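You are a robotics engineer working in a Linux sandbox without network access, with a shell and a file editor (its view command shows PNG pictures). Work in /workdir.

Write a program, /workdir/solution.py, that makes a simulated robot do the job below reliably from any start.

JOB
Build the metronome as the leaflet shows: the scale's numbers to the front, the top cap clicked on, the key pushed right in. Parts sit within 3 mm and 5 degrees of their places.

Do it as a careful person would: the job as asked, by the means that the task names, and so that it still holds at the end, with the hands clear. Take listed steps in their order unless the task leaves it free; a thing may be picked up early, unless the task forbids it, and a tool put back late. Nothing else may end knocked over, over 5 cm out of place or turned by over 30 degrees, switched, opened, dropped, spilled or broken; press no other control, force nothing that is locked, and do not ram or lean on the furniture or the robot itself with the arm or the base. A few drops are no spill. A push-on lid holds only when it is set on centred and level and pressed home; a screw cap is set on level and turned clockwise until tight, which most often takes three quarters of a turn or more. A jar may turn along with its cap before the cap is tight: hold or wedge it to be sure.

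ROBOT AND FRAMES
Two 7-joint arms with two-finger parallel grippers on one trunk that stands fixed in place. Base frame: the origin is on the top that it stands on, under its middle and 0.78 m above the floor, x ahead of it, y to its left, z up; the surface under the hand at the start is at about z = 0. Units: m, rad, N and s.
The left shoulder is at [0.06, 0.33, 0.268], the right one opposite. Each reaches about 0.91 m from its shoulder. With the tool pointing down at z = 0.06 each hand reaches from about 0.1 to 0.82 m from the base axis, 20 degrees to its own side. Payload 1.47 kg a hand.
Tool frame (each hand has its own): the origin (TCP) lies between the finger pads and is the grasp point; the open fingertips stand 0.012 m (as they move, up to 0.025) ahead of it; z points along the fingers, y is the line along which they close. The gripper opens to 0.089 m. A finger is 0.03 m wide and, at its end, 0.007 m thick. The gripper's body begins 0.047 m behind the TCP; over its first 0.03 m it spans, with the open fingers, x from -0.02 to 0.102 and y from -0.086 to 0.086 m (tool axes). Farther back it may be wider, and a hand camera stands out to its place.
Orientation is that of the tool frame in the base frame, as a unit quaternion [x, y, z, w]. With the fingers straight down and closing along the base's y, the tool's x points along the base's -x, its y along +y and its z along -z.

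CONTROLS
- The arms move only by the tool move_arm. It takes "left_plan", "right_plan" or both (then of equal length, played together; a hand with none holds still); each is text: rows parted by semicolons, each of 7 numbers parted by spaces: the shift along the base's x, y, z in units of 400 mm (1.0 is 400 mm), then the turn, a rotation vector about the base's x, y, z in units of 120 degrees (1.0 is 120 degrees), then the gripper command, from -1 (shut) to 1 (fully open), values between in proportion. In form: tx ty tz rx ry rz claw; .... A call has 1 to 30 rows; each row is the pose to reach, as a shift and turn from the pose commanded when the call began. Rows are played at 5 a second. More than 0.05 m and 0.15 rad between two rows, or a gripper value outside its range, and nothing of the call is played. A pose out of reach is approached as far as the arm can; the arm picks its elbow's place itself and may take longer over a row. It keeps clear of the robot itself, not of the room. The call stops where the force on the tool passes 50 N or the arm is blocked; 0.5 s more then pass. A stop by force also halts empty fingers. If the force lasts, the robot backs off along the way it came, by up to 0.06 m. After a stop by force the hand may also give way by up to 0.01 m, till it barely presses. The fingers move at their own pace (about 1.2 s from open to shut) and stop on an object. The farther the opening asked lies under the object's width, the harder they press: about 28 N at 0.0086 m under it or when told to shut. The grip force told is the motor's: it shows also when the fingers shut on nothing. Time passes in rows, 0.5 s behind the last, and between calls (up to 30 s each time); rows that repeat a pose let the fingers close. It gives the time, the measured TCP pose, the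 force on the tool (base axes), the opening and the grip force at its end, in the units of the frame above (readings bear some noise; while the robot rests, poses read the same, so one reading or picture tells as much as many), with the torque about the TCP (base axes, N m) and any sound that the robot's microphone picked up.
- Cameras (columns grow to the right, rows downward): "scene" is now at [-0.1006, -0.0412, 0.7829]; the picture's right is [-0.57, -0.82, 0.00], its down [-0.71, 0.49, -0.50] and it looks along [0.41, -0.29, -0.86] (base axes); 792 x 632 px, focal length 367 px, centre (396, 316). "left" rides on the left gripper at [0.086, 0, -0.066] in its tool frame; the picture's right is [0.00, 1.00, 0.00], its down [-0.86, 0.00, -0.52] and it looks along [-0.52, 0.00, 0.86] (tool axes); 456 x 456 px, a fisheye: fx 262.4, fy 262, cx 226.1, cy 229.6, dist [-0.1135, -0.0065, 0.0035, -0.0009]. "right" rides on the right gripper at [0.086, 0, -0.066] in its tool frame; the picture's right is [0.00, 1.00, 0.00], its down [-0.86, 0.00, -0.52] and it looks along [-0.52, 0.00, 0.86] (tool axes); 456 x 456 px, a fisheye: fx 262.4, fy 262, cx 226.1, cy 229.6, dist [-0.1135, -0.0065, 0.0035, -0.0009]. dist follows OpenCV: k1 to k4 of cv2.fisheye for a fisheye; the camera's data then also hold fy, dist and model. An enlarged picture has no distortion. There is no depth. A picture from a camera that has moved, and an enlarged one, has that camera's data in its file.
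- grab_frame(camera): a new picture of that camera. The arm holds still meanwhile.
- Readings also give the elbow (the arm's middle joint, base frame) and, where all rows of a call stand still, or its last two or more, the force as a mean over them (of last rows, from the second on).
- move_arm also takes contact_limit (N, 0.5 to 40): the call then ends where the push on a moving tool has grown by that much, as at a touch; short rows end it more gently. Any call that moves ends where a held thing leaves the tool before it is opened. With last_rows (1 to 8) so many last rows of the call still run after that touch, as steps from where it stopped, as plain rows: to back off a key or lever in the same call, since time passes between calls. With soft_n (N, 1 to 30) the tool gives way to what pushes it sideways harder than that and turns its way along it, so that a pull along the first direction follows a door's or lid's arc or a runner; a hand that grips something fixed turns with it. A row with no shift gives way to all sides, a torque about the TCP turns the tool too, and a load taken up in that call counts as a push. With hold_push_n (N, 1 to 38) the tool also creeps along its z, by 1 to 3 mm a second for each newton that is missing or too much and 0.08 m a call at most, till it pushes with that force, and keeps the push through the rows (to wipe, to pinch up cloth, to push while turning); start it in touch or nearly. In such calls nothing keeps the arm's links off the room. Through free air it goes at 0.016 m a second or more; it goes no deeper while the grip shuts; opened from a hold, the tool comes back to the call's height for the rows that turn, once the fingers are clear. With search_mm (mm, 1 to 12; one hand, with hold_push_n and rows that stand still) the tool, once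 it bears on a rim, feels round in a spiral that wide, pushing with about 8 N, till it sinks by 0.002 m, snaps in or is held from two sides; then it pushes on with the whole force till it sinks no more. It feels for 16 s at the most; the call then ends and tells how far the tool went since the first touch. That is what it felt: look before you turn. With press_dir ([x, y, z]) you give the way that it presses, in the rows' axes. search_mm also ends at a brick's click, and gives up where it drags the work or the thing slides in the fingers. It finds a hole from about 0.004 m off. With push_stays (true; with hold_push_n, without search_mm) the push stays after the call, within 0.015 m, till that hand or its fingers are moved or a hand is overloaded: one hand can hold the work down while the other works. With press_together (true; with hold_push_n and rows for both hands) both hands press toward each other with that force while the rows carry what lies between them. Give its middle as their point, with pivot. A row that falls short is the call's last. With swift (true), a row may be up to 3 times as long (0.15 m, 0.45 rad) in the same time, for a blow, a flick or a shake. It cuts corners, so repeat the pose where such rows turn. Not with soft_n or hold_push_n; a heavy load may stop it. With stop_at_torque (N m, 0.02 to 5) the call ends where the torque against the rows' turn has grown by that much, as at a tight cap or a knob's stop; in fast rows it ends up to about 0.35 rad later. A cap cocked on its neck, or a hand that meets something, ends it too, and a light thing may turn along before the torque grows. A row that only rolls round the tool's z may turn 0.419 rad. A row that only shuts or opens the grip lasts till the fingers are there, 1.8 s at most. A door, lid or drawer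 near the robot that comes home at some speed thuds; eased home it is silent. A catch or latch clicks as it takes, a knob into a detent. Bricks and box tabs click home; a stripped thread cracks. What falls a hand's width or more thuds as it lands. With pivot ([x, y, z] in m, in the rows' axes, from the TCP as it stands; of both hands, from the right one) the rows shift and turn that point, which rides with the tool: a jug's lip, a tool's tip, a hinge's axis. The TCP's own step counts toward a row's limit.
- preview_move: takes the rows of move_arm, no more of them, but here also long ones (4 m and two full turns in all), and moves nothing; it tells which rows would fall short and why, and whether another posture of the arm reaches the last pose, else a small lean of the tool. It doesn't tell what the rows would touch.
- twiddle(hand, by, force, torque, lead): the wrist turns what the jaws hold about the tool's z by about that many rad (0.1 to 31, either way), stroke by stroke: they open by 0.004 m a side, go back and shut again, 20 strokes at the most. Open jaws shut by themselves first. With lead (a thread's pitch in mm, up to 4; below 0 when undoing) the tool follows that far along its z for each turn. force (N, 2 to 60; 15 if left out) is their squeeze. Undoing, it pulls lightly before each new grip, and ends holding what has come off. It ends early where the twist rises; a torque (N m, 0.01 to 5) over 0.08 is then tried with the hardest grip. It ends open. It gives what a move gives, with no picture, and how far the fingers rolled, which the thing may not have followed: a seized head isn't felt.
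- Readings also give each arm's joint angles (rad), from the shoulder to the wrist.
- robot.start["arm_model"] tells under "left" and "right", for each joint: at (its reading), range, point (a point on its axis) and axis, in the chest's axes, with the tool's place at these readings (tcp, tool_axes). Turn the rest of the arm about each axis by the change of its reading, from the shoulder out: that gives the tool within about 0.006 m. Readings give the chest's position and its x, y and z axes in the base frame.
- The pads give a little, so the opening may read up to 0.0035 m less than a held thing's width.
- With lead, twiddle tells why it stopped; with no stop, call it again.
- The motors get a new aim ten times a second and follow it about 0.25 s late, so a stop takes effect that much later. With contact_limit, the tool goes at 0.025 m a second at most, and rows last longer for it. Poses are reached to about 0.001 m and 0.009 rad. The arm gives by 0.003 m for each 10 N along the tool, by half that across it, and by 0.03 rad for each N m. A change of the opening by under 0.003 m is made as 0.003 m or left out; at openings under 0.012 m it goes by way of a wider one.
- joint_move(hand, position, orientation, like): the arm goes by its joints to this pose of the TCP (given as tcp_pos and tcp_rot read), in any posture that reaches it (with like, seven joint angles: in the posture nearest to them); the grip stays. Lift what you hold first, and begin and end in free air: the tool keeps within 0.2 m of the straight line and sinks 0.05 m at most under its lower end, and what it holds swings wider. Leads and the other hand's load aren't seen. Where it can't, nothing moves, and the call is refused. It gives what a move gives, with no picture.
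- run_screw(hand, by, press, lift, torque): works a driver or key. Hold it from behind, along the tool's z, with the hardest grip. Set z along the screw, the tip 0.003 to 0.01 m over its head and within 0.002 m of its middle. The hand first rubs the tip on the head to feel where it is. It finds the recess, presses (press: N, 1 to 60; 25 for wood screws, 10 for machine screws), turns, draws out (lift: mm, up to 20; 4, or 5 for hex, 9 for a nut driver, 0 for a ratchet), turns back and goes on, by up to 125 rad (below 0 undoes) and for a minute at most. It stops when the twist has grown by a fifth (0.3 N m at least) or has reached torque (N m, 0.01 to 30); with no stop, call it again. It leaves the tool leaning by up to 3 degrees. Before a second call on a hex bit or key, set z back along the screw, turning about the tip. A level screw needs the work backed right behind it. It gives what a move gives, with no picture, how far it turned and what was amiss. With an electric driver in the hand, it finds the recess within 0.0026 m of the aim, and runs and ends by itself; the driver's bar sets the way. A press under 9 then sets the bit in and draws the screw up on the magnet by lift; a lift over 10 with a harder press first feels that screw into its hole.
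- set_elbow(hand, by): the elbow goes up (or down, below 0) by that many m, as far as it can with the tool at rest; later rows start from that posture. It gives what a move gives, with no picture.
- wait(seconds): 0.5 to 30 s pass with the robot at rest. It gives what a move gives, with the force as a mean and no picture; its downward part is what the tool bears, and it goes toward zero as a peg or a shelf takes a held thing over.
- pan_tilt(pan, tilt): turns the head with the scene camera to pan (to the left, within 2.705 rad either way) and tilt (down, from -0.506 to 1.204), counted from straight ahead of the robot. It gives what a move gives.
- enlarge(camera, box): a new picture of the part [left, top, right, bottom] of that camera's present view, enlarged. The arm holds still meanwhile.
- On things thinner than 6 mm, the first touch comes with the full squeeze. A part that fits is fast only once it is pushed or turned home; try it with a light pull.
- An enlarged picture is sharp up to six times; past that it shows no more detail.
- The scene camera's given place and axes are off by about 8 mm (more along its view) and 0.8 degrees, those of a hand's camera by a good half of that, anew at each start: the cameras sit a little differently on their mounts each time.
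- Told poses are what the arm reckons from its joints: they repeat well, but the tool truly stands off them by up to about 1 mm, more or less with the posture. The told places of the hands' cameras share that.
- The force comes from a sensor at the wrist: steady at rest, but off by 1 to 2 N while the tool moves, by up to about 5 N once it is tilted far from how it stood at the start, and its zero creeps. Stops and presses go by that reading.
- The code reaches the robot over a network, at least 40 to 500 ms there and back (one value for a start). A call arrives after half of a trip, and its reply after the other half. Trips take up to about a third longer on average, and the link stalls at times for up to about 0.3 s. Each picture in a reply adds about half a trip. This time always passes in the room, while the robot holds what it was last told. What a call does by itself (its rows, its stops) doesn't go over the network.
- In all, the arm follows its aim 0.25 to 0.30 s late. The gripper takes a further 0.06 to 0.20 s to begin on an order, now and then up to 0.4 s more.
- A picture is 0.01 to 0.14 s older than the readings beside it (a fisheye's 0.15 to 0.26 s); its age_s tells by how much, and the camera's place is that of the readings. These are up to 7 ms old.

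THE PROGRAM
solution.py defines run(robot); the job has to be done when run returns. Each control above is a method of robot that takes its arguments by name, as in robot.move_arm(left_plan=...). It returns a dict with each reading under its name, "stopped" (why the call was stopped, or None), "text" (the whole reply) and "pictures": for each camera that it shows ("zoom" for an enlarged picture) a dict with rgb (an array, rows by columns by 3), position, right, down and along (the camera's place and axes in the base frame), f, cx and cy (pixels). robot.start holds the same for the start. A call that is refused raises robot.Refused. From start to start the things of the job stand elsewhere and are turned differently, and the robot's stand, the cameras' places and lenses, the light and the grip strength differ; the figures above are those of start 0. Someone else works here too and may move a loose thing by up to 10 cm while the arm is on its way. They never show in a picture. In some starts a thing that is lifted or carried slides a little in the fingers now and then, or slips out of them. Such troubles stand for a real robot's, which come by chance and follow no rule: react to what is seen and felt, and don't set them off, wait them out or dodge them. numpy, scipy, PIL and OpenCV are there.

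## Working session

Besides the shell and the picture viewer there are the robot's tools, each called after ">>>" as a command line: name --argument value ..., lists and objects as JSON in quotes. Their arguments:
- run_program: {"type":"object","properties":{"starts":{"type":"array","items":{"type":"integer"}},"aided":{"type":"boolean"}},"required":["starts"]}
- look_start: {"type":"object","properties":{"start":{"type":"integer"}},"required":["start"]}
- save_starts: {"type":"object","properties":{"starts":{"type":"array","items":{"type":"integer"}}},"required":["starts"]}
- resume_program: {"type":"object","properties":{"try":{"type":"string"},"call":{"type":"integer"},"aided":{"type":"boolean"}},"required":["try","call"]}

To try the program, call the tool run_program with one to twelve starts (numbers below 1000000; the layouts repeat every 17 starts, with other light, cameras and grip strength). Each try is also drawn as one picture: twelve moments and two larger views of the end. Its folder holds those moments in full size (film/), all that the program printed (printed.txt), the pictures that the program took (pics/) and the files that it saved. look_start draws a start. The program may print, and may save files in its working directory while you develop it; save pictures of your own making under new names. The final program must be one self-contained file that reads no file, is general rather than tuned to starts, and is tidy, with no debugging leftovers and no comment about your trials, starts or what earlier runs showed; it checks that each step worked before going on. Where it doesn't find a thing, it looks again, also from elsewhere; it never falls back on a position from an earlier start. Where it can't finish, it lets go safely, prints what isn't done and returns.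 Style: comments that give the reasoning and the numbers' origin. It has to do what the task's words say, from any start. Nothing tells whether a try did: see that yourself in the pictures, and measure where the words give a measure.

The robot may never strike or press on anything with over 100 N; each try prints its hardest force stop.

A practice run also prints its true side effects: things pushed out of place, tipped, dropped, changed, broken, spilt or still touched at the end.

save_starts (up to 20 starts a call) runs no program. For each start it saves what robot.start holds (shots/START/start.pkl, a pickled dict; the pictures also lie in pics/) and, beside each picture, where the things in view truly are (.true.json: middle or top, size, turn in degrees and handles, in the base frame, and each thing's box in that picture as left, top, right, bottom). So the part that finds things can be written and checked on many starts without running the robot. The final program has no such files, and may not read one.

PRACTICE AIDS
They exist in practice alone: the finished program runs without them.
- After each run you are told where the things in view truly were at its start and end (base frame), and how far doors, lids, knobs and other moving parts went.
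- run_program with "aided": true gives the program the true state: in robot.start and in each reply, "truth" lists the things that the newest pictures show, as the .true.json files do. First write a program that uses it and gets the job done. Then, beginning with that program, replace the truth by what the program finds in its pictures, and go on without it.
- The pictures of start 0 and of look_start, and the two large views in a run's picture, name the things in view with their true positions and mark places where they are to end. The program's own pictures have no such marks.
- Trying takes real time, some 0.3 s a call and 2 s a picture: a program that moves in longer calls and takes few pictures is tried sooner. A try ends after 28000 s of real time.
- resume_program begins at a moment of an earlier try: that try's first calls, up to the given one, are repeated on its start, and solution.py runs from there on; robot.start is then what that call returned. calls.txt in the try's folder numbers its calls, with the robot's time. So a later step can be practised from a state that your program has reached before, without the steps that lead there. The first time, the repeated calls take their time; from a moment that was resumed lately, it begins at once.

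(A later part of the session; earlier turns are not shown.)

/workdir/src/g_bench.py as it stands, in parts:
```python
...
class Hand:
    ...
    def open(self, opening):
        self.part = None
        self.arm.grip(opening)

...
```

```bash
cd /workdir && cat src/g_bench.py; cat dev/logger.py; cat dev/n.sh; cat dev/end.py; cat dev/tr.py; cat dev/ed.py
```

```text
# --------------------------------------------------------------------- bench

CLEAR = 10 * MM         # kept from all things on the way: rows cut corners by a few mm
TIGHT = 2 * MM          # the least room that the hand is lowered into: twice its error


class Bench:
    """What stands where: for keeping the hand clear and telling what hides what."""

    def __init__(self, robot):
        self.shoulder = np.add(robot.start["chest position"],
                               robot.start["arm_model"]["right"]["point"][0])
        # The arm keeps its hand 80 mm from the axis of the column that it stands on.
        self.column = Shape().barrel((0, 0, -270), (0, 0, 50), 80)
        self.kit = make_kit()
        self.fittings, self.surroundings = fittings_shape(), surroundings_shape()
        self.board = None

    def __getitem__(self, name):
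        return next(part for part in self.kit if part.name == name)

    def loose(self):
        return [part for part in self.kit if not part.fitted]

    def put(self, part, pose):
        """Gives the part a new pose. What is fitted on the plinth goes along with that."""
        if part.base is None:
            for other in self.kit[1:]:
                if other.fitted:
                    other.pose = pose @ inv(part.pose) @ other.pose
        part.pose = pose

    def in_holder(self, part, pose):
        return (part.holder is not None and tilt_of(pose) < 10 * DEG
                and norm(place_of(self.board @ part.holder) - place_of(pose)) < 8 * MM)

    def things(self, *without):
        return [(self.fittings, self.board)] + [(part.shape, part.pose) for part in self.kit
                                                if part.pose is not None and part not in without]

    def gap(self, points, enough, *without):
        """How far the points are from the nearest thing, up to enough."""
        for shape, pose in [(self.surroundings, self.board), (self.column, shift(*self.shoulder)),
                            *self.things(*without)]:
            enough = shape.gap(apply(inv(pose), points), enough)
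        return enough

    def rest_yaw(self, tool):
        """The yaw at which the wrist is unwound there: the camera faces away from the shoulder."""
        outward = place_of(tool) - self.shoulder
        return 0.8 * np.arctan2(outward[1], outward[0])

    def winding(self, tool):
        """How far the wrist is wound. Wound far to the right, the elbow swings toward the head."""
        return wrap(yaw_of(tool) - self.rest_yaw(tool), middle=20 * DEG)

    def spare_reach(self, tool):
        """By how much the arm could fold further at this pose.

        The wrist joint lies 0.247 m behind the TCP and 0.076 m aside, toward the
        shoulder. The elbow's stop keeps it 0.134 m from there.
        """
        shoulder = apply(inv(tool), self.shoulder)
        return np.hypot(norm(shoulder[:2]) - 0.076, shoulder[2] + 0.247) - 0.134

    def room_for(self, part, grip, pose):
        """The open hand's clearance at the part, were it there, and on its way up."""
        tool, gap = pose @ grip.pose, CLEAR
        skin = apply(tool, hand_skin(grip.opening))
        if self.spare_reach(tool) < 8 * MM or skin[:, 2].min() < BOARD_TOP + TIGHT:
            return 0.0
        for rise in (0, 0.015, 0.03, 0.05):
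            if gap > TIGHT:
                gap = self.gap(skin + (0, 0, rise), gap, part)
        return gap

    def takes(self, part, pose, grips):
        """Yields the ways to take the part at pose: their worth, the grip and the twin pose."""
        for grip in grips:
            for twin in part.twins:
                room = self.room_for(part, grip, pose @ twin)
                if room > TIGHT:
                    # Room counts most, then a sure grip, then an unwound wrist.
                    wound = sum(self.winding(end @ grip.pose) ** 2 for end in (pose @ twin, part.goal()))
                    yield min(room, 6 * MM) / MM - grip.rank - wound / 6, grip, pose @ twin

    def grips_for(self, part, pose):
        return [grip for grip in part.grips if not grip.makeshift and self.room_for(part, grip, pose) > TIGHT]

    def free_places(self, part):
        """Poses on the mat where the part could stand well apart, the nearest first."""
        places = [self.board @ shift(x, y) for x in (-0.04, -0.01, 0.02) for y in np.arange(-0.3, 0.31, 0.04)]
        for place in sorted(places, key=lambda place: norm(place_of(place) - place_of(part.pose))):
            for spin in spins(12):
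                if self.gap(apply(place @ spin, part.shape.points()), 2 * CLEAR, part) > 1.5 * CLEAR:
                    yield place @ spin

    def plan(self, part):
        """The part's next move: to its seat (None), or to a place where it can be taken for that."""
        for_seat = self.grips_for(part, part.goal())
        if part.at_seat():
            for _, grip, pose in sorted(self.takes(part, part.pose, for_seat), key=lambda take: -take[0]):
                if norm(turn_of(inv(part.goal()) @ pose)) < 12 * DEG:
                    return grip, pose, None
            raise Trouble("the hand can't get at the %s" % part.name)
        takes = sorted(self.takes(part, part.pose, part.grips), key=lambda take: -take[0])
        for _, grip, pose in takes:
            if grip in for_seat:
                return grip, pose, None
        for place in self.free_places(part) if takes else ():
            if any(worth > 4 for worth, _, _ in self.takes(part, place, for_seat)):
                for _, grip, pose in takes[:3]:
                    if self.room_for(part, grip, place) > 2 * TIGHT:
                        return grip, pose, place
        raise Trouble("the hand can't get at the %s" % part.name)


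class Hand:
    """The working hand: goes round things, and keeps track of what it holds."""

    def __init__(self, robot, bench):
        self.arm, self.bench = Arm(robot, "right"), bench
        self.part = None        # the part in the fingers
        self.grip = None        # the grip on it
        self.width = None       # the opening on it
        self.source = None      # where it was taken
        self.taken = None       # its pose in the tool's frame as it was taken
        self.hold = None        # and as it was last seen

    def route(self, goal):
        """Rows that lead round or over things to goal, no higher than they must."""
        bench, start = self.bench, self.arm.aim
        swing = bench.rest_yaw(goal) + bench.winding(goal) - self.arm.wound_yaw()
        if self.part:
            skin = np.vstack([hand_skin(self.width), apply(self.hold, self.part.shape.points())])
        else:
            skin = np.vstack([hand_skin(self.arm.opening), hand_skin(self.arm.asked)])

        def gap(pose):
            points = apply(pose, skin)
            return bench.gap(points, min(CLEAR, points[:, 2].min() - BOARD_TOP), self.part)

        ends, known = [(end[:2, 3], gap(end)) for end in (start, goal)], {}

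        def clear(pose):
            """Close to an end of the way, it may be as tight as it is there."""
            least = min(there + norm(pose[:2, 3] - place) / 4 for place, there in ends)
            return bench.spare_reach(pose) > 2 * MM and gap(pose) > min(least, CLEAR) - 1.5 * MM

        def passable(first, last, by):
            key = (first.tobytes(), last.tobytes())
            if key not in known:
                poses = rows_between(first, last, 0.012, by)
                known[key] = all(map(clear, poses[::-5] + poses))
            return known[key]

        def legs(stop, out, back):
            first, last = at_height(start, out), at_height(goal, back)
            if stop is None:
                return [(start, first, 0), (first, last, swing), (last, goal, 0)]
            corners = [start, first] + [moved_to(end, (*stop, height)) for end, height in (
                (start, out), (start, max(out, back)), (goal, max(out, back)), (goal, back))]
            corners += [last, goal]
            return list(zip(corners, corners[1:], (0, 0, 0, swing, 0, 0, 0)))

        def cost(way):
            """Height counts double: a part that slips should not fall far."""
            return len(way) * 0.01 + sum(norm((a - b)[:3, 3] * (1, 1, 2)) for a, b, _ in way)

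        # The wrist turns on the way or, where there is no room for that, at a stop.
        stops = [None, start[:2, 3], goal[:2, 3]] + [
            apply(bench.board, (-0.03, y, 0))[:2] for y in np.arange(-0.3, 0.31, 0.1)]
        heights = [end[2, 3] + rise for end in (start, goal)
                   for rise in (0, 0.015, 0.03, 0.06, 0.1, 0.15, 0.22, 0.3)]
        for way in sorted((legs(stop, out, back) for stop in stops
                           for out in heights for back in heights), key=cost):
            if all(passable(*leg) for leg in way[-1:] + way):
                return [pose for first, last, by in way if by or not np.allclose(first, last)
                        for pose in rows_between(first, last, 0.025, by) + [last]]
        raise Trouble("there is no clear way for the hand")

    def play(self, poses, **options):
        """Plays rows; returns whether they all ran. Raises if the part is lost."""
        stopped = self.arm.play(poses, **options)
        note("stop", stopped) if stopped else None
        if self.part:
            self.part.pose = self.arm.pose @ self.hold
            if "left the tool" in (stopped or "") or self.arm.opening < self.width / 2:
                name, self.part.pose, self.part = self.part.name, None, None
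                raise Trouble("the %s slipped out of the fingers" % name)
        return not stopped

    def travel(self, goal):
        self.arm.trim()
        if not self.play(self.route(goal) + [goal]):
            raise Trouble("the arm was stopped on its way")
        note("aim", inv(self.arm.aim) @ self.arm.pose) if norm(place_of(self.arm.aim) - place_of(self.arm.pose)) > 1.5 * MM else None

    def right_posture(self):
        """Flips the arm back, off the board's right end, where the upper arm stands upright."""
        if self.arm.flipped():
            self.play(self.route(hand_pose(self.bench.shoulder + (0.08, -0.44, 0.06), -70 * DEG)))
            self.arm.flip_back()
            note("flip", self.arm.joints)

    def slide(self, goal, step=0.012, rest=0, **options):
        """Goes straight to goal; returns whether it got there."""
        return self.play(rows_between(self.arm.aim, goal, step) + [goal] * rest, **options)

    def slide_by(self, way, step=0.012, rest=0, **options):
        return self.slide(shift(*way) @ self.arm.aim, step, rest, **options)

    def close_on(self, part, grip):
        self.arm.grip(0.0)
        # The pads give by up to 3.5 mm.
        if not max(grip.width - 4 * MM, grip.width / 3) < self.arm.opening < grip.width + 3 * MM:
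            raise Trouble("the fingers shut to %.1f mm on the %s" % (self.arm.opening / MM, part.name))
        self.part, self.grip, self.width, self.source = part, grip, self.arm.opening, part.pose
        self.taken = self.hold = inv(self.arm.pose) @ part.pose

    def open(self, opening):
        self.part = None
        self.arm.grip(opening)

    def draw_off(self):
        """Opens the empty fingers a little and rises to where they can open fully."""
        self.open(max(self.arm.opening + 0.006, 0.02))
        skin = apply(self.arm.aim, hand_skin(FULL_OPENING))
        rise = max(np.arange(0.03, 0.13, 0.015), key=lambda rise: self.bench.gap(skin + (0, 0, rise), CLEAR))
        self.slide_by((0, 0, rise), 0.005, contact_limit=8)


class Helper:
    """The left hand: it watches from the side, and keeps the loose plinth from sliding away from the key."""

    # Rolled by 35 degrees, its camera sees the plinth, the hand clears the case,
    # and the shut fingers meet the plinth's side with an edge.
    ROLLED = turn(x=-35 * DEG) @ hand_pose((0, 0, 0), np.pi)

    def __init__(self, robot):
        self.arm, self.trail, self.touching = Arm(robot, "left"), [], False
        self.way = self.free = None

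    def park(self):
        """Out of the right arm's way, passing in front of the lamp."""
        self.arm.set_opening(0)
        for place in ((0.24, self.arm.aim[1, 3], 0.46), (0.26, 0.26, 0.48)):
            if self.arm.move(moved_to(self.arm.aim, place)):
                raise Trouble("the left arm was stopped on its way")

    def watch(self, board):
        self.arm.move(board @ shift(0, 0.52, 0.44) @ self.ROLLED, rest=4)
        note("watch", self.arm.joints, np.array(self.arm.reply["left_elbow"]) / MM)

    def set_against(self, plinth):
        near = plinth @ shift(0, 0.078, 0.008) @ self.ROLLED @ shift(z=-finger_reach(0))
        for pose in (moved_to(self.arm.aim, (0.23, 0.1, 0.3)), shift(-0.05, 0.03, 0.1) @ near, near):
            self.trail.append(self.arm.aim)
            if self.arm.move(pose, 0.025, rest=2):
                raise Trouble("the left arm was stopped on its way")
        self.trail.append(near)
        self.way, self.free = -plinth[:3, 1], self.arm.force
        if not self.arm.move(shift(*0.02 * self.way) @ near, 0.7 * MM, contact_limit=2.5):
            raise Trouble("the left hand found no plinth")
        self.touching = True

    def push_back(self, push, reply):
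        """Takes up two thirds of the key's push; the plinth's friction on the mat holds the rest."""
        if self.touching:
            self.arm.read(reply)
            missing = 0.67 * push - (self.free - self.arm.force) @ self.way
            if abs(missing) > 1.5:
                self.arm.move(shift(*0.3 * MM * missing * self.way) @ self.arm.aim)
            note("back", push, missing, (self.free - self.arm.force) @ self.way, self.arm.pose[1, 3] / MM)

    def withdraw(self):
        self.touching = False
        while self.trail:
            self.arm.move(self.trail.pop(), 0.025, rest=1)

# ---- development harness (not part of the final program)
import pickle as _pk, traceback as _tb, cv2 as _cv
class _Log:
    def __init__(s,r):
        s._r=r; s.Refused=r.Refused; s.start=r.start; s.log=[]; s._add('start',{},r.start)
    def _add(s,n,k,o):
        o=dict(o); o['pictures']={c:{**p,'rgb':_cv.imencode('.png',p['rgb'])[1]} for c,p in o.get('pictures',{}).items()}
        s.log.append((n,k,o))
    def __getattr__(s,n):
        f=getattr(s._r,n)
        def g(**k):
            try: o=f(**k)
            except s._r.Refused as e:
                s.log.append((n,k,{'refused':str(e)})); raise
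            s._add(n,k,o); return o
        return g
_run=run
def run(robot):
    global _LOG
    _LOG=r=_Log(robot)
    try: _run(r)
    except Exception: _tb.print_exc(file=__import__('sys').stdout)
    finally: _pk.dump(r.log,open('log.pkl','wb'))

def heard(arm):
    import re
    return re.findall(r'heard[^\n;]*',arm.reply['text'])
def _fmt(x):
    if isinstance(x,np.ndarray):
        if x.shape==(4,4): x=np.r_[place_of(x)/MM,turn_of(x)/DEG]
        return '['+' '.join('%.1f'%v for v in x.ravel())+']'
    return '%.2f'%x if isinstance(x,(float,np.floating)) else str(x)
def note(*a):
    open('notes.txt','a').write('%d '%(len(_LOG.log)-1)+' '.join(map(_fmt,a))+'\n')
_fit_pose=fit_pose; _FITS=[]; _look=Camera.look
def _lk(s,*a,**k):
    v=_look(s,*a,**k); v.call=len(_LOG.log)-1; v.opening=[(a.opening,a.pose) for a in s.arms]; return v
Camera.look=_lk
def fit_pose(views,shape,pose,spreads,screens=(),about=None,tries=0):
    r=_fit_pose(views,shape,pose,spreads,screens,about,tries)
    nm=lambda s:getattr(s,'name',None)
    _FITS.append(dict(views=[(v.call,v.tool,v.mount,v.opening) for v in views],shape=nm(shape),pose=pose,spreads=spreads,screens=[(nm(s),p) for s,p in screens],about=about,tries=tries,out=r))
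    _pk.dump(_FITS,open('fits.pkl','wb'))
    return r
for _n in [n for n in list(globals()) if n.endswith('_shape')]:
    def _w(f,n):
        def g(*a):
            s=f(*a); s.name=n[:-6]; return s
        return g
    globals()[_n]=_w(globals()[_n],_n)
# usage: n.sh run [from-pattern]
sed -n "/${2:-.}/,\$p" /workdir/runs/$1/notes.txt | grep -v 'force on the tool changed' | cut -c1-220
# usage: end.py run-glob...  last true offsets in the plinth's frame (mm)
import sys,pickle,glob,numpy as np
N={'clockwork movement':(-2,0,44),'tempo scale':(-4,0,127),'pendulum rod':(-20,0,115.5),'sliding weight':(-20,0,135),'pyramid case':(0,0,116),'top cap':(-13,0,219),'winding key':(-4,-43,46.5)}
for g in sys.argv[1:]:
  for r in sorted(glob.glob(f'/workdir/runs/{g}/log.pkl')):
    T={t['name']:t for c in pickle.load(open(r,'rb')) for t in c[2].get('truth',[])}
    if 'metronome plinth' not in T: continue
    P=T['metronome plinth']; a=-np.radians(P['yaw']+90); R=np.array([[np.cos(a),-np.sin(a),0],[np.sin(a),np.cos(a),0],[0,0,1]])
    print(r.split('/')[-2],' '.join('%s(%.1f,%.1f)'%(n.split()[1][:3],*(R@(np.array(T[n]['centre'])-[*P['centre'][:2],0])*1000-s)[:2]) for n,s in N.items()))
# usage: tr.py run a b name...   truth changes relative to the board's centre (mm)
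import sys,pickle,numpy as np
L=pickle.load(open(f'/workdir/runs/{sys.argv[1]}/log.pkl','rb')); last=None
B=[t for c in L for t in c[2].get('truth',[]) if t['name']=='project board'][0]['centre']; B=np.array([B[0],B[1],.008])
for i,(n,k,o) in list(enumerate(L))[int(sys.argv[2]):int(sys.argv[3])+1]:
    s=' '.join('%s(%d,%d,%d y%d t%s)'%(q[:3],*np.round((t['centre']-B)*1000),t['yaw']+90,t.get('tilt')) for q in sys.argv[4:] for t in o.get('truth',[]) if t['name'].endswith(' '+q) and 'yaw' in t)
    if s!=last: print(i,o.get('right_opening',''),s)
    last=s
import glob
def sub(key,*pairs):
    p=glob.glob(f'/workdir/src/{key}_*.py')[0]; s=open(p).read()
    for a,b in zip(pairs[::2],pairs[1::2]):
        assert s.count(a)==1,(s.count(a),a); s=s.replace(a,b)
    open(p,'w').write(s)
def between(key,a,b,new):
    p=glob.glob(f'/workdir/src/{key}_*.py')[0]; s=open(p).read()
    i=s.index(a); j=s.index(b,i+1) if b else len(s)
    open(p,'w').write(s[:i]+new+s[j:])
```

```bash
cd /workdir && python dev/end.py '027*' '025*'; for s in 18 20 21 23 24 25; do echo "--- $s"; sh dev/n.sh 027_start$s '== key' | grep -v '^[0-9]* back' | head -30; done
```

```text
027_start18 mov(-1.0,0.0) sca(-1.0,0.0) rod(-1.0,2.0) wei(-0.0,3.0) cas(-1.0,-1.0) cap(-0.0,-1.0) key(-0.0,-1.0)
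027_start20 mov(-0.0,1.0) sca(-0.0,0.9) rod(-0.0,2.7) wei(-0.1,4.7) cas(-1.0,1.0) cap(-0.0,0.8) key(0.8,-0.1)
027_start21 mov(-0.0,0.0) sca(-0.0,1.0) rod(1.0,2.0) wei(2.0,4.0) cas(-1.0,-1.0) cap(-0.0,-1.0) key(-0.0,-1.0)
027_start23 mov(0.0,-0.0) sca(5.0,1.0) rod(1.0,-1.3) wei(2.0,-2.3) cas(1.0,1.0) cap(1.0,0.8) key(1.8,-1.0)
027_start24 mov(-1.0,0.0) sca(-1.0,1.0) rod(-1.0,3.0) wei(-1.0,4.0) cas(-1.0,-1.0) cap(-0.0,-1.0) key(-0.0,-1.0)
027_start25 mov(0.0,-0.0) sca(-0.0,0.9) rod(-3.0,0.6) wei(-4.0,0.6) cas(0.0,-2.0) cap(1.0,-2.2) key(0.8,-1.1)
025_start0 mov(0.0,1.0) sca(0.0,1.1) rod(-0.0,-1.7) wei(-0.0,-2.7) cas(0.0,1.0) cap(0.0,1.2) key(-1.7,0.1)
025_start11 mov(-0.0,0.9) sca(-0.0,0.9) rod(1.9,3.4) wei(1.8,4.4) cas(0.0,-1.0) cap(1.0,-1.4) key(-0.5,-0.2)
025_start5 mov(-0.0,1.0) sca(-0.0,0.9) rod(-2.0,1.6) wei(-3.0,2.6) cas(1.0,0.0) cap(2.0,-0.2) key(-0.2,-0.1)
025_start9 mov(-0.0,1.0) sca(-0.0,1.0) rod(1.0,0.0) wei(2.0,0.0) cas(-1.0,-1.0) cap(-1.0,-1.0) key(-1.0,0.0)
--- 18
233 == key 0 False False
235 see key [1.3 -0.6 -0.0 -0.0 -1.4 0.5] 0.71
238 see key [0.1 -0.4 0.0 0.1 0.8 0.1] 0.56
241 held key [-0.4 0.2 -0.6 -0.2 -0.0 0.3] 0.73 0.66
248 held key [0.2 -0.0 0.9 0.4 -0.0 -0.1] 0.57 0.50
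248 base plinth [0.0 0.9 -0.0 -0.0 0.0 0.0] 0.75
250 left 14.77 force [-0.1 1.0 0.7] at [0.1 -14.8 0.0 -0.0 0.1 0.1]
279 press 14.7:2 13.6:3 12.7:3 11.1:5 10.6:5 9.2:6 8.4:7 6.8:7 5.8:7 3.3:7 2.5:7 0.7:7 0.4:9 0.4:11 0.2:13 -0.0:15 -0.0:12 -0.1:7 -0.0:4 0.2:2 force [1.5 -2.4 2.4] True [-1.0 -0.2 0.3 0.1 0.1 -0.1]
284 steer 5.35 [0.8 -0.3 1.9] [16.0 -5.0 -12.0]
285 steer -3.60 [-0.5 0.1 0.7] [8.0 -1.0 5.0]
292 check plinth [-0.2 2.2 0.1 -0.0 0.1 0.1] 0.71
292 proud [1.2 -1.3 1.1 2.5 -0.4 1.1] 0.53
292 check key [1.1 -1.0 -0.0 -0.2 -0.2 1.3] 0.49
296 window [0.3 3.3 -0.0 -0.0 0.1 0.0] 0.26 [0.1 -1.5 -0.0 -0.0 0.0 -0.1] 0.72
296 TROUBLE the weight is not to be seen through the window
--- 20
220 == key 0 False False
222 see key [1.9 -0.8 0.0 0.1 -0.8 0.4] 0.68
225 see key [0.3 0.6 -0.0 0.1 0.5 0.2] 0.61
228 held key [0.1 -0.6 0.5 0.4 0.0 0.2] 0.71 0.72
235 held key [0.4 -0.1 -0.0 0.0 -0.1 -0.1] 0.65 0.59
235 base plinth [0.6 1.4 0.0 -0.0 0.0 0.1] 0.76
237 left 15.03 force [0.0 1.2 0.9] at [0.1 -15.0 0.5 -0.1 0.1 0.0]
238 search force [-1.7 -4.5 0.6] at [0.9 -9.0 -0.3 -1.0 -0.5 0.3]
267 press 8.9:7 8.8:10 8.7:10 7.2:12 5.8:12 3.8:11 3.5:12 2.0:12 0.2:12 -0.6:13 -0.8:16 -1.0:18 -1.2:20 -0.9:17 -0.9:12 -1.0:8 -1.0:4 -0.8:2 force [0.1 -2.3 1.7] True [-0.6 0.8 -2.0 -0.9 -1.4 0.1]
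272 steer 5.11 [-1.1 -5.3 0.0] [13.0 13.0 -5.0]
273 steer -3.60 [-0.6 -4.2 -0.1] [17.0 8.0 4.0]
280 check plinth [0.4 3.4 -0.0 -0.0 0.2 -0.4] 0.71
280 proud [0.1 -0.5 -0.5 4.2 -1.8 1.1] 0.54
280 check key [0.3 -0.9 -0.4 0.9 -1.6 0.8] 0.44
284 window [-2.1 2.5 -0.0 -0.0 -0.1 -0.0] 0.14 [0.2 -1.4 -0.0 0.0 0.0 -0.2] 0.77
284 TROUBLE the weight is not to be seen through the window
--- 21
227 == key 0 False False
229 see key [1.0 0.1 0.0 0.1 -0.4 -0.3] 0.65
232 see key [0.1 0.0 0.0 0.1 1.6 0.8] 0.59
235 SLID
235 held key [-0.1 -0.3 -10.8 -0.1 0.1 0.0] 0.61 0.61
242 held key [0.1 -0.1 -0.0 0.1 0.1 -0.3] 0.55 0.53
242 base plinth [0.5 1.0 0.0 -0.0 0.0 0.1] 0.77
244 left 11.44 force [-0.4 0.4 -0.4] at [0.0 -11.4 0.0 0.2 -0.0 0.1]
267 press 10.7:1 10.4:4 9.7:4 8.5:5 7.4:5 5.6:5 3.8:5 2.1:5 1.2:5 0.8:7 0.8:9 0.6:13 0.5:8 0.6:5 0.5:2 force [0.8 -1.7 0.7] True [-1.3 -0.5 -0.1 0.0 -0.0 -0.1]
272 steer 5.28 [-2.6 -2.2 -0.1] [-7.0 -20.0 -29.0]
273 steer -3.60 [-1.5 0.0 0.0] [-1.0 -22.0 -29.0]
280 check plinth [-0.4 2.4 0.1 0.0 0.1 0.0] 0.69
280 proud [0.7 -1.1 1.2 2.9 -1.9 0.6] 0.47
280 check key [0.7 -0.7 0.0 -0.2 -1.6 0.4] 0.43
284 window [2.6 4.1 0.0 -0.1 0.2 0.0] 0.22 [0.1 -1.8 -0.0 -0.0 0.0 0.0] 0.66
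284 TROUBLE the weight is not to be seen through the window
--- 23
326 == key 0 False False
328 see key [0.5 -1.1 0.0 0.2 -0.6 -0.1] 0.67
331 see key [-0.1 -0.1 -0.0 0.0 1.5 0.7] 0.64
334 held key [-0.3 -0.5 0.1 0.2 0.0 -0.0] 0.68 0.65
341 held key [0.5 -0.0 0.1 0.1 -0.0 -0.0] 0.55 0.48
341 base plinth [-0.1 -0.1 0.1 -0.0 0.0 -0.3] 0.76
343 left 16.02 force [0.0 -0.1 0.3] at [0.2 -16.0 -0.1 0.1 0.1 0.1]
344 stop fell short
344 search force [-0.9 -3.4 -2.6] at [-2.2 -3.5 3.1 -1.1 0.2 0.2]
389 press 3.4:6 3.2:9 3.1:11 2.8:12 2.5:13 1.9:16 1.3:17 0.7:18 -0.8:18 -1.2:19 -1.6:22 -1.8:22 -3.0:24 -4.3:24 -5.6:24 -6.9:23 -7.2:26 -7.3:26 -7.1:27 -7.2:27 -7.3:23 -7.4:19 -7.3:16 -7.6:12 -7.5:8 -7.2:6 -7.0:3 -6.9:1 
394 steer 5.43 [0.0 -3.0 0.5] [-2.0 5.0 -24.0]
395 steer -3.60 [1.6 -1.9 -0.6] [-11.0 1.0 -6.0]
402 check plinth [0.2 2.3 0.3 0.1 -0.0 0.1] 0.52
402 proud [-1.0 -0.3 0.8 2.9 0.0 -0.3] 0.43
402 check key [-0.8 -0.1 -0.0 0.2 -0.2 -0.8] 0.41
402 == key 0 True False
441 press 0.3:3 0.3:4 0.2:6 0.1:9 0.0:11 -0.1:13 -0.3:15 -0.9:17 -1.2:20 -1.4:15 -1.3:11 -1.3:7 -1.2:5 -1.1:3 -1.1:1 force [0.9 -0.9 2.0] True [-1.8 1.1 -0.8 0.3 -0.3 -1.0]
446 steer 6.21 [-2.6 -1.3 0.1] [7.0 7.0 -10.0]
447 steer -3.60 [0.1 -0.1 0.1] [5.0 0.0 -1.0]
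454 check plinth [0.2 4.3 0.3 0.1 0.0 0.0] 0.63
454 proud [1.2 -2.1 0.7 3.9 -0.3 1.2] 0.47
454 check key [1.3 -1.9 -0.2 0.5 -0.0 0.9] 0.46
458 window [-1.6 -2.1 -0.0 0.1 -0.1 -0.0] 0.24 [-1.6 -0.2 -0.0 -0.0 0.0 -0.3] 0.67
458 TROUBLE the weight is not to be seen through the window
--- 24
265 == key 0 False False
267 see key [1.3 -0.3 0.1 0.3 -0.8 0.3] 0.65
270 see key [0.1 -0.2 0.0 0.1 1.4 0.3] 0.55
273 held key [-0.2 -0.0 -0.3 -0.1 -0.1 0.2] 0.65 0.63
280 held key [0.6 0.0 0.6 0.2 -0.2 0.3] 0.56 0.58
280 base plinth [0.3 1.0 0.0 -0.0 0.0 0.1] 0.74
282 left 15.12 force [-0.2 1.0 1.0] at [0.2 -15.1 0.4 0.3 0.1 0.1]
283 stop stopped in row 3 (right hand): it sank and bears again, or is held from two sides; the commanded pose is now the measured one
283 search force [0.4 -0.1 0.3] at [-0.7 -6.2 0.6 -1.3 0.1 0.0]
304 press 6.2:3 6.0:5 4.4:5 3.1:5 1.5:5 0.5:6 0.4:9 0.3:11 0.2:13 0.2:9 0.1:5 0.1:4 0.2:2 force [1.3 -1.8 1.2] True [-0.8 -0.2 0.4 -1.1 0.0 -0.1]
309 steer 5.31 [0.4 0.3 -1.1] [18.0 1.0 -2.0]
310 steer -3.60 [0.3 0.1 -0.9] [11.0 4.0 7.0]
317 check plinth [-0.3 2.0 0.0 0.0 0.1 0.1] 0.71
317 proud [1.1 -1.4 1.1 1.3 -0.8 0.8] 0.56
317 check key [0.9 -1.3 0.1 0.1 -0.3 1.0] 0.52
321 window [0.4 3.8 -0.0 -0.1 0.1 0.0] 0.33 [0.4 -1.5 -0.0 0.0 0.0 -0.2] 0.78
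--- 25
232 == key 0 False False
234 see key [0.9 -0.6 -0.0 0.0 0.4 -0.2] 0.63
237 see key [0.2 -0.4 0.0 0.1 1.1 0.4] 0.61
240 held key [-0.5 -0.5 0.1 -0.0 0.1 0.0] 0.62 0.58
247 held key [0.1 -0.1 0.1 0.1 -0.1 0.1] 0.61 0.65
247 base plinth [-0.5 0.5 -0.0 0.0 0.0 -0.0] 0.77
249 left 15.24 force [-0.3 1.1 -0.2] at [-0.1 -15.2 0.1 -0.2 0.1 -0.1]
250 stop fell short
250 search force [0.9 -4.1 1.0] at [-3.0 -8.6 -2.0 -1.0 -0.8 -0.7]
281 press 8.6:6 8.5:8 8.2:11 6.8:11 5.9:11 3.9:11 2.4:11 1.4:11 -0.2:12 -0.3:15 -0.4:17 -0.6:19 -0.6:16 -0.6:11 -0.5:7 -0.5:3 -0.5:3 -0.5:2 force [0.5 -1.9 3.0] True [-2.6 0.5 -2.4 -0.7 -0.8 -0.4]
286 steer 5.64 [-0.1 -2.4 2.5] [1.0 4.0 -1.0]
287 steer -3.60 [0.7 0.2 0.7] [-2.0 -1.0 -2.0]
294 check plinth [-0.4 3.3 0.4 0.0 0.1 0.2] 0.69
294 proud [-0.2 -1.2 0.4 4.0 -1.5 0.7] 0.52
294 check key [-0.1 -1.0 -0.4 0.6 -1.6 0.5] 0.47
298 window [-3.8 -0.3 -0.0 -0.1 0.0 -0.0] 0.46 [-0.0 -1.0 -0.0 -0.0 0.0 -0.5] 0.74
```

```bash
cd /workdir && for s in "18 270 292" "20 262 280" "21 262 280" "24 300 317" "25 276 294"; do set -- $s; echo "--- $1"; python dev/tr.py 027_start$1 $2 $3 plinth movement rod weight key; done; cat dev/x_tip.py; python - <<'E'
import pickle
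L=pickle.load(open('/workdir/runs/027_start18/log.pkl','rb'))
for t in L[292][2]['truth']: print(t)
E
```

```text
--- 18
270 0.004 pli(1,0,15 y0 t0) mov(-1,2,36 y-2 t0) rod(-19,5,108 y-16 t2) wei(-18,6,127 y59 t2) key(-4,-42,39 y0 t1)
272 0.004 pli(1,1,15 y0 t0) mov(-1,2,36 y-2 t0) rod(-19,5,108 y-16 t2) wei(-18,6,127 y59 t2) key(-4,-42,39 y0 t1)
273 0.004 pli(1,1,15 y0 t0) mov(-1,2,36 y-2 t0) rod(-19,5,108 y-16 t2) wei(-18,6,127 y59 t2) key(-4,-42,39 y-1 t1)
276 0.004 pli(1,1,15 y0 t0) mov(-1,2,36 y-2 t0) rod(-19,5,107 y-16 t2) wei(-19,6,127 y59 t2) key(-4,-42,39 y-1 t1)
277 0.004 pli(1,1,15 y0 t0) mov(-1,2,36 y-2 t0) rod(-19,5,107 y-16 t2) wei(-18,6,127 y59 t2) key(-4,-42,39 y-1 t1)
281 0.004 pli(1,1,15 y0 t0) mov(-1,2,36 y-2 t0) rod(-19,5,107 y-16 t2) wei(-19,6,127 y59 t2) key(-4,-42,39 y-1 t1)
284 0.004 pli(1,1,15 y0 t0) mov(-1,1,36 y1 t0) rod(-19,3,107 y-13 t2) wei(-19,4,127 y62 t2) key(-1,-43,39 y4 t1)
285 0.004 pli(1,1,15 y0 t0) mov(-2,1,36 y0 t0) rod(-20,3,107 y-13 t2) wei(-19,4,127 y61 t2) key(-3,-43,39 y2 t1)
--- 20
262 0.0041 pli(0,1,15 y-1 t0) mov(-2,3,36 y-2 t1) rod(-19,7,108 y-13 t3) wei(-19,8,127 y154 t3) key(-5,-41,39 y-1 t2)
264 0.0041 pli(0,1,15 y-1 t0) mov(-2,3,36 y-2 t1) rod(-19,6,108 y-13 t3) wei(-19,8,127 y154 t3) key(-5,-41,39 y-1 t3)
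265 0.0041 pli(0,1,15 y-1 t0) mov(-2,3,36 y-3 t0) rod(-19,6,108 y-13 t3) wei(-19,8,127 y154 t3) key(-5,-41,38 y-1 t3)
266 0.0041 pli(0,1,15 y-1 t0) mov(-2,2,36 y-2 t0) rod(-19,6,107 y-13 t2) wei(-19,7,127 y154 t2) key(-5,-41,38 y-1 t3)
269 0.0041 pli(0,1,15 y-1 t0) mov(-2,3,36 y-2 t0) rod(-19,6,107 y-13 t2) wei(-19,7,127 y154 t2) key(-5,-41,38 y-1 t3)
270 0.0041 pli(0,2,15 y-1 t0) mov(-2,3,36 y-2 t0) rod(-19,6,107 y-13 t2) wei(-19,7,127 y154 t2) key(-5,-41,38 y-1 t3)
272 0.0041 pli(0,2,15 y-1 t0) mov(-2,2,36 y1 t0) rod(-19,4,108 y-10 t2) wei(-19,6,127 y157 t2) key(-2,-42,38 y4 t3)
273 0.0041 pli(0,2,15 y-1 t0) mov(-2,3,36 y-1 t0) rod(-20,5,107 y-12 t2) wei(-20,7,127 y155 t2) key(-4,-41,38 y2 t2)
--- 21
262 0.0039 pli(1,0,15 y0 t0) mov(-1,1,36 y-2 t0) rod(-18,4,108 y-10 t2) wei(-17,6,127 y-23 t2) key(-4,-42,39 y-1 t1)
264 0.0039 pli(1,0,15 y0 t0) mov(-1,1,36 y-2 t0) rod(-18,4,108 y-9 t2) wei(-17,5,127 y-23 t2) key(-4,-43,39 y-1 t2)
265 0.0039 pli(1,0,15 y0 t0) mov(-1,1,36 y-2 t0) rod(-18,4,107 y-9 t2) wei(-17,5,127 y-23 t2) key(-4,-43,39 y-1 t1)
266 0.0039 pli(1,0,15 y0 t0) mov(-1,1,36 y-2 t0) rod(-18,4,107 y-9 t2) wei(-17,5,127 y-23 t2) key(-4,-43,39 y-1 t2)
270 0.0039 pli(1,0,15 y0 t0) mov(-1,1,36 y-2 t0) rod(-18,4,107 y-9 t2) wei(-17,5,127 y-23 t2) key(-4,-42,39 y-1 t2)
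272 0.0039 pli(1,0,15 y0 t0) mov(-1,1,36 y1 t0) rod(-17,3,107 y-7 t2) wei(-17,4,127 y-21 t2) key(-1,-43,39 y4 t2)
273 0.0039 pli(1,1,15 y0 t0) mov(-1,1,36 y0 t0) rod(-18,3,107 y-8 t2) wei(-17,5,127 y-22 t2) key(-3,-43,39 y1 t2)
--- 24
300 0.0041 pli(1,0,15 y0 t0) mov(-1,1,36 y-2 t0) rod(-19,5,108 y-18 t2) wei(-19,6,127 y168 t2) key(-4,-43,39 y-1 t2)
302 0.0041 pli(1,0,15 y0 t0) mov(-1,1,36 y-2 t0) rod(-19,4,108 y-18 t2) wei(-19,6,127 y168 t2) key(-4,-43,39 y-1 t2)
303 0.0041 pli(1,0,15 y0 t0) mov(-1,1,36 y-2 t0) rod(-19,4,107 y-18 t2) wei(-19,6,127 y168 t2) key(-4,-43,39 y-1 t2)
309 0.0041 pli(1,0,15 y0 t0) mov(-2,0,36 y1 t0) rod(-20,3,107 y-15 t2) wei(-20,4,127 y171 t2) key(-1,-44,39 y4 t1)
310 0.0041 pli(1,0,15 y0 t0) mov(-2,0,36 y0 t0) rod(-20,3,107 y-16 t2) wei(-20,4,127 y170 t2) key(-3,-44,39 y1 t1)
--- 25
276 0.0041 pli(0,1,15 y-1 t0) mov(-2,3,36 y-2 t0) rod(-22,3,107 y43 t2) wei(-23,3,127 y206 t2) key(-5,-41,38 y-2 t3)
280 0.0041 pli(0,1,15 y-1 t0) mov(-2,2,36 y-2 t0) rod(-22,3,107 y43 t2) wei(-23,3,127 y206 t2) key(-5,-41,38 y-2 t3)
283 0.0041 pli(0,1,15 y-1 t0) mov(-2,3,36 y-2 t0) rod(-22,3,107 y43 t2) wei(-23,3,127 y206 t2) key(-5,-41,38 y-2 t3)
284 0.0041 pli(0,2,15 y-1 t0) mov(-2,3,36 y-2 t0) rod(-22,3,107 y43 t2) wei(-23,3,127 y206 t2) key(-6,-41,38 y-2 t3)
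286 0.0041 pli(0,2,15 y-1 t0) mov(-2,2,36 y0 t0) rod(-22,2,107 y46 t2) wei(-23,1,127 y208 t2) key(-2,-42,38 y4 t3)
287 0.0041 pli(0,2,15 y-1 t0) mov(-2,2,36 y-1 t0) rod(-23,3,107 y45 t2) wei(-24,3,127 y207 t2) key(-4,-42,38 y1 t3)

def run(robot):
    import pickle
    robot.start=dict(robot.start); robot.start['arm_model']=pickle.load(open('/workdir/shots/0/start.pkl','rb'))['arm_model']
    a=Arm(robot,'right'); a.asked=0; left=Arm(robot,'left'); left.asked=0
    T={}
    def show(tag):
        T.update({t['name']:t for t in a.reply.get('truth',[])}); P=np.array(T['metronome plinth']['centre'])
        print(tag,'t%.0f'%a.reply['t'],a.force,a.reply['right_wrist_torque'],'p%d'%(T['metronome plinth']['yaw']+90),' '.join('%s(%d,%d y%d t%s)'%(n.split()[1][:3],*np.round((T[n]['centre']-P)[:2]*1000-s),T[n]['yaw']+90,T[n].get('tilt')) for n,s in (('clockwork movement',(-2,0)),('pendulum rod',(-20,0)),('sliding weight',(-20,0)),('tempo scale',(-4,0)),('winding key',(-4,-43)))))
    a.move(a.aim,rest=1); show('start')
    left.move(shift(y=0.003)@left.aim,0.0005)
    P=shift(*T['metronome plinth']['centre'][:2],0.008)@turn(z=(T['metronome plinth']['yaw']+90)*DEG)
    def about(p,r): return P@shift(*p)@r@inv(P@shift(*p))
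    h=a.aim
    for d in (0.5,1,1.5,2):
        a.play([about((0,0.025,0.016),turn(x=-(d-e)*DEG))@h for e in (.33,.17,0)]); show('tip%.1f'%d)
    for _ in range(5): a.move(a.aim,rest=8); show('hold')
    for d in (1.5,1,.5,0,-.3):
        a.play([about((0,0.025,0.016),turn(x=-(d+e)*DEG))@h for e in (.33,.17,0)]); show('tip%.1f'%d)
    h=a.aim
    for d in (1,2,3,4,5,6):
        a.play([about((0.014,0,0.016),turn(z=(d-e)*DEG))@h for e in (.66,.33,0)]); show('yaw%.1f'%d)
    a.grip(0.022); show('open')
    for _ in range(3): robot.wait(seconds=20); a.move(a.aim); show('wait')
{'name': 'clockwork movement', 'centre': [0.257, -0.309, 0.044], 'size': [0.048, 0.052, 0.04], 'yaw': -90.0, 'tilt': 0, 'foot_top_z': [0.024, 0.064]}
{'name': 'tempo scale', 'centre': [0.255, -0.309, 0.127], 'size': [0.018, 0.004, 0.15], 'yaw': -90.0, 'tilt': 0, 'foot_top_z': [0.052, 0.202]}
{'name': 'pendulum rod', 'centre': [0.239, -0.307, 0.115], 'size': [0.01, 0.01, 0.155], 'yaw': -103.0, 'tilt': 2, 'foot_top_z': [0.038, 0.193]}
{'name': 'sliding weight', 'centre': [0.24, -0.306, 0.135], 'size': [0.021, 0.021, 0.016], 'yaw': -29.0, 'tilt': 2, 'foot_top_z': [0.126, 0.143]}
{'name': 'pyramid case', 'centre': [0.259, -0.31, 0.116], 'size': [0.108, 0.108, 0.184], 'yaw': -90.0, 'tilt': 0, 'foot_top_z': [0.024, 0.208]}
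{'name': 'winding key', 'centre': [0.256, -0.353, 0.047], 'size': [0.072, 0.005, 0.024], 'yaw': -88.0, 'tilt': 1, 'foot_top_z': [0.034, 0.059]}
{'name': 'top cap', 'centre': [0.247, -0.31, 0.219], 'size': [0.052, 0.053, 0.027], 'yaw': -90.0, 'tilt': 0, 'foot_top_z': [0.205, 0.232]}
{'name': 'metronome plinth', 'centre': [0.26, -0.309, 0.023], 'size': [0.12, 0.12, 0.03], 'yaw': -90.0, 'tilt': 0, 'foot_top_z': [0.008, 0.038]}
{'name': 'project board', 'centre': [0.259, -0.31, 0.019], 'size': [0.7, 0.175, 0.038], 'yaw': -90.0, 'tilt': 0, 'foot_top_z': [0.0, 0.038]}
{'name': 'leaflet', 'centre': [0.45, -0.31, 0.154], 'size': [0.42, 0.193, 0.307], 'yaw': -90.0, 'tilt': 0, 'foot_top_z': [0.0, 0.307]}
{'name': 'ultrasonic cleaner lid', 'centre': [0.497, -0.66, 0.124], 'handles': [[0.417, -0.66, 0.125]], 'moves': 'turns', 'axis': [0.0, 1.0, 0.0], 'pivot': [0.573, -0.66, 0.124], 'now': -0.0, 'shut_open': [0.0, 100.0]}
{'name': 'ultrasonic cleaner start button', 'centre': [0.407, -0.72, 0.048], 'handles': [[0.407, -0.72, 0.051]], 'moves': 'slides', 'axis': [0.0, 0.0, -1.0], 'now': -0.0, 'shut_open': [0.0, 0.003]}
{'name': 'ultrasonic cleaner', 'centre': [0.478, -0.66, 0.06], 'size': [0.2, 0.185, 0.12], 'yaw': -90.0, 'tilt': 0, 'foot_top_z': [0.0, 0.12]}
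{'name': 'pencil cup', 'centre': [0.6, -0.52, 0.048], 'size': [0.076, 0.076, 0.095], 'yaw': 0.0, 'tilt': 0, 'foot_top_z': [0.0, 0.095]}
```

```bash
cd /workdir && ls runs | tr '\n' ' '; python - <<'E'
import pickle,glob,numpy as np,itertools
for r in sorted(glob.glob('/workdir/runs/02[2-7]*/log.pkl')):
    L=pickle.load(open(r,'rb'))
    seq=[]
    for i,c in enumerate(L):
        T={t['name']:t for t in c[2].get('truth',[])}
        if 'pendulum rod' in T and c[2].get('right_opening',0)>0.03:
            t=T['pendulum rod']; seq.append((t['foot_top_z'][0],t.get('tilt')))
    print(r.split('/')[-2],[ (k,len(list(g))) for k,g in itertools.groupby(seq)])
E
```

```text
002_start1 003_start0 004_start0 005_start0 006_start0 007_start0 008_start0 008_start14 008_start5 009_start1 010_start1 011_start1 012_start1 013_start1 014_start1 015_start1 016_start1 017_start1 018_start1 018_start3 019_start16 019_start2 019_start7 019_start9 020_start2 021_start10 021_start16 021_start2 021_start4 021_start6 021_start7 021_start8 021_start9 022_start0 022_start11 022_start12 022_start13 022_start14 022_start15 022_start16 022_start2 022_start5 022_start9 023_start0 023_start11 023_start14 023_start16 023_start2 023_start5 024_start11 025_start0 025_start11 025_start5 025_start9 026_start9 027_start18 027_start20 027_start21 027_start23 027_start24 027_start25 022_start0 [((0.008, 2), 40), ((0.038, 2), 51), ((0.038, 1), 5), ((0.038, 2), 10)]
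022_start11 [((0.008, 2), 32), ((0.038, 2), 67)]
022_start12 [((0.008, 2), 42), ((0.038, 2), 39)]
022_start13 [((0.008, 2), 46), ((0.038, 2), 58)]
022_start14 [((0.008, 2), 48), ((0.005, 99), 39)]
022_start15 [((0.008, 2), 38), ((0.038, 2), 45)]
022_start16 [((0.008, 2), 31), ((0.038, 2), 56), ((0.038, 1), 5), ((0.038, 2), 10)]
022_start2 [((0.008, 2), 43), ((0.038, 2), 103)]
022_start5 [((0.008, 2), 33), ((0.038, 2), 78)]
022_start9 [((0.008, 2), 101)]
023_start0 [((0.008, 2), 50), ((0.003, 88), 30)]
023_start11 [((0.008, 2), 32), ((-0.003, 104), 30)]
023_start14 [((0.008, 2), 48), ((0.038, 1), 4), ((0.038, 2), 38)]
023_start16 [((0.008, 2), 31), ((0.038, 1), 37), ((0.038, 2), 9)]
023_start2 [((0.008, 2), 52), ((0.038, 2), 55)]
023_start5 [((0.008, 2), 60), ((0.038, 1), 4), ((0.038, 2), 45)]
024_start11 []
025_start0 [((0.008, 2), 49), ((0.038, 1), 9), ((0.038, 2), 53)]
025_start11 [((0.008, 2), 33), ((0.038, 2), 48)]
025_start5 [((0.008, 2), 31), ((0.038, 1), 20), ((0.038, 2), 25)]
025_start9 [((0.008, 2), 50), ((0.038, 2), 47)]
026_start9 []
027_start18 [((0.008, 2), 48), ((0.038, 2), 42)]
027_start20 [((0.008, 2), 37), ((0.038, 2), 42)]
027_start21 [((0.008, 2), 43), ((0.038, 2), 56)]
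027_start23 [((0.008, 2), 59), ((0.038, 2), 57)]
027_start24 [((0.008, 2), 60), ((0.038, 2), 46)]
027_start25 [((0.008, 2), 57), ((0.038, 2), 43)]
```

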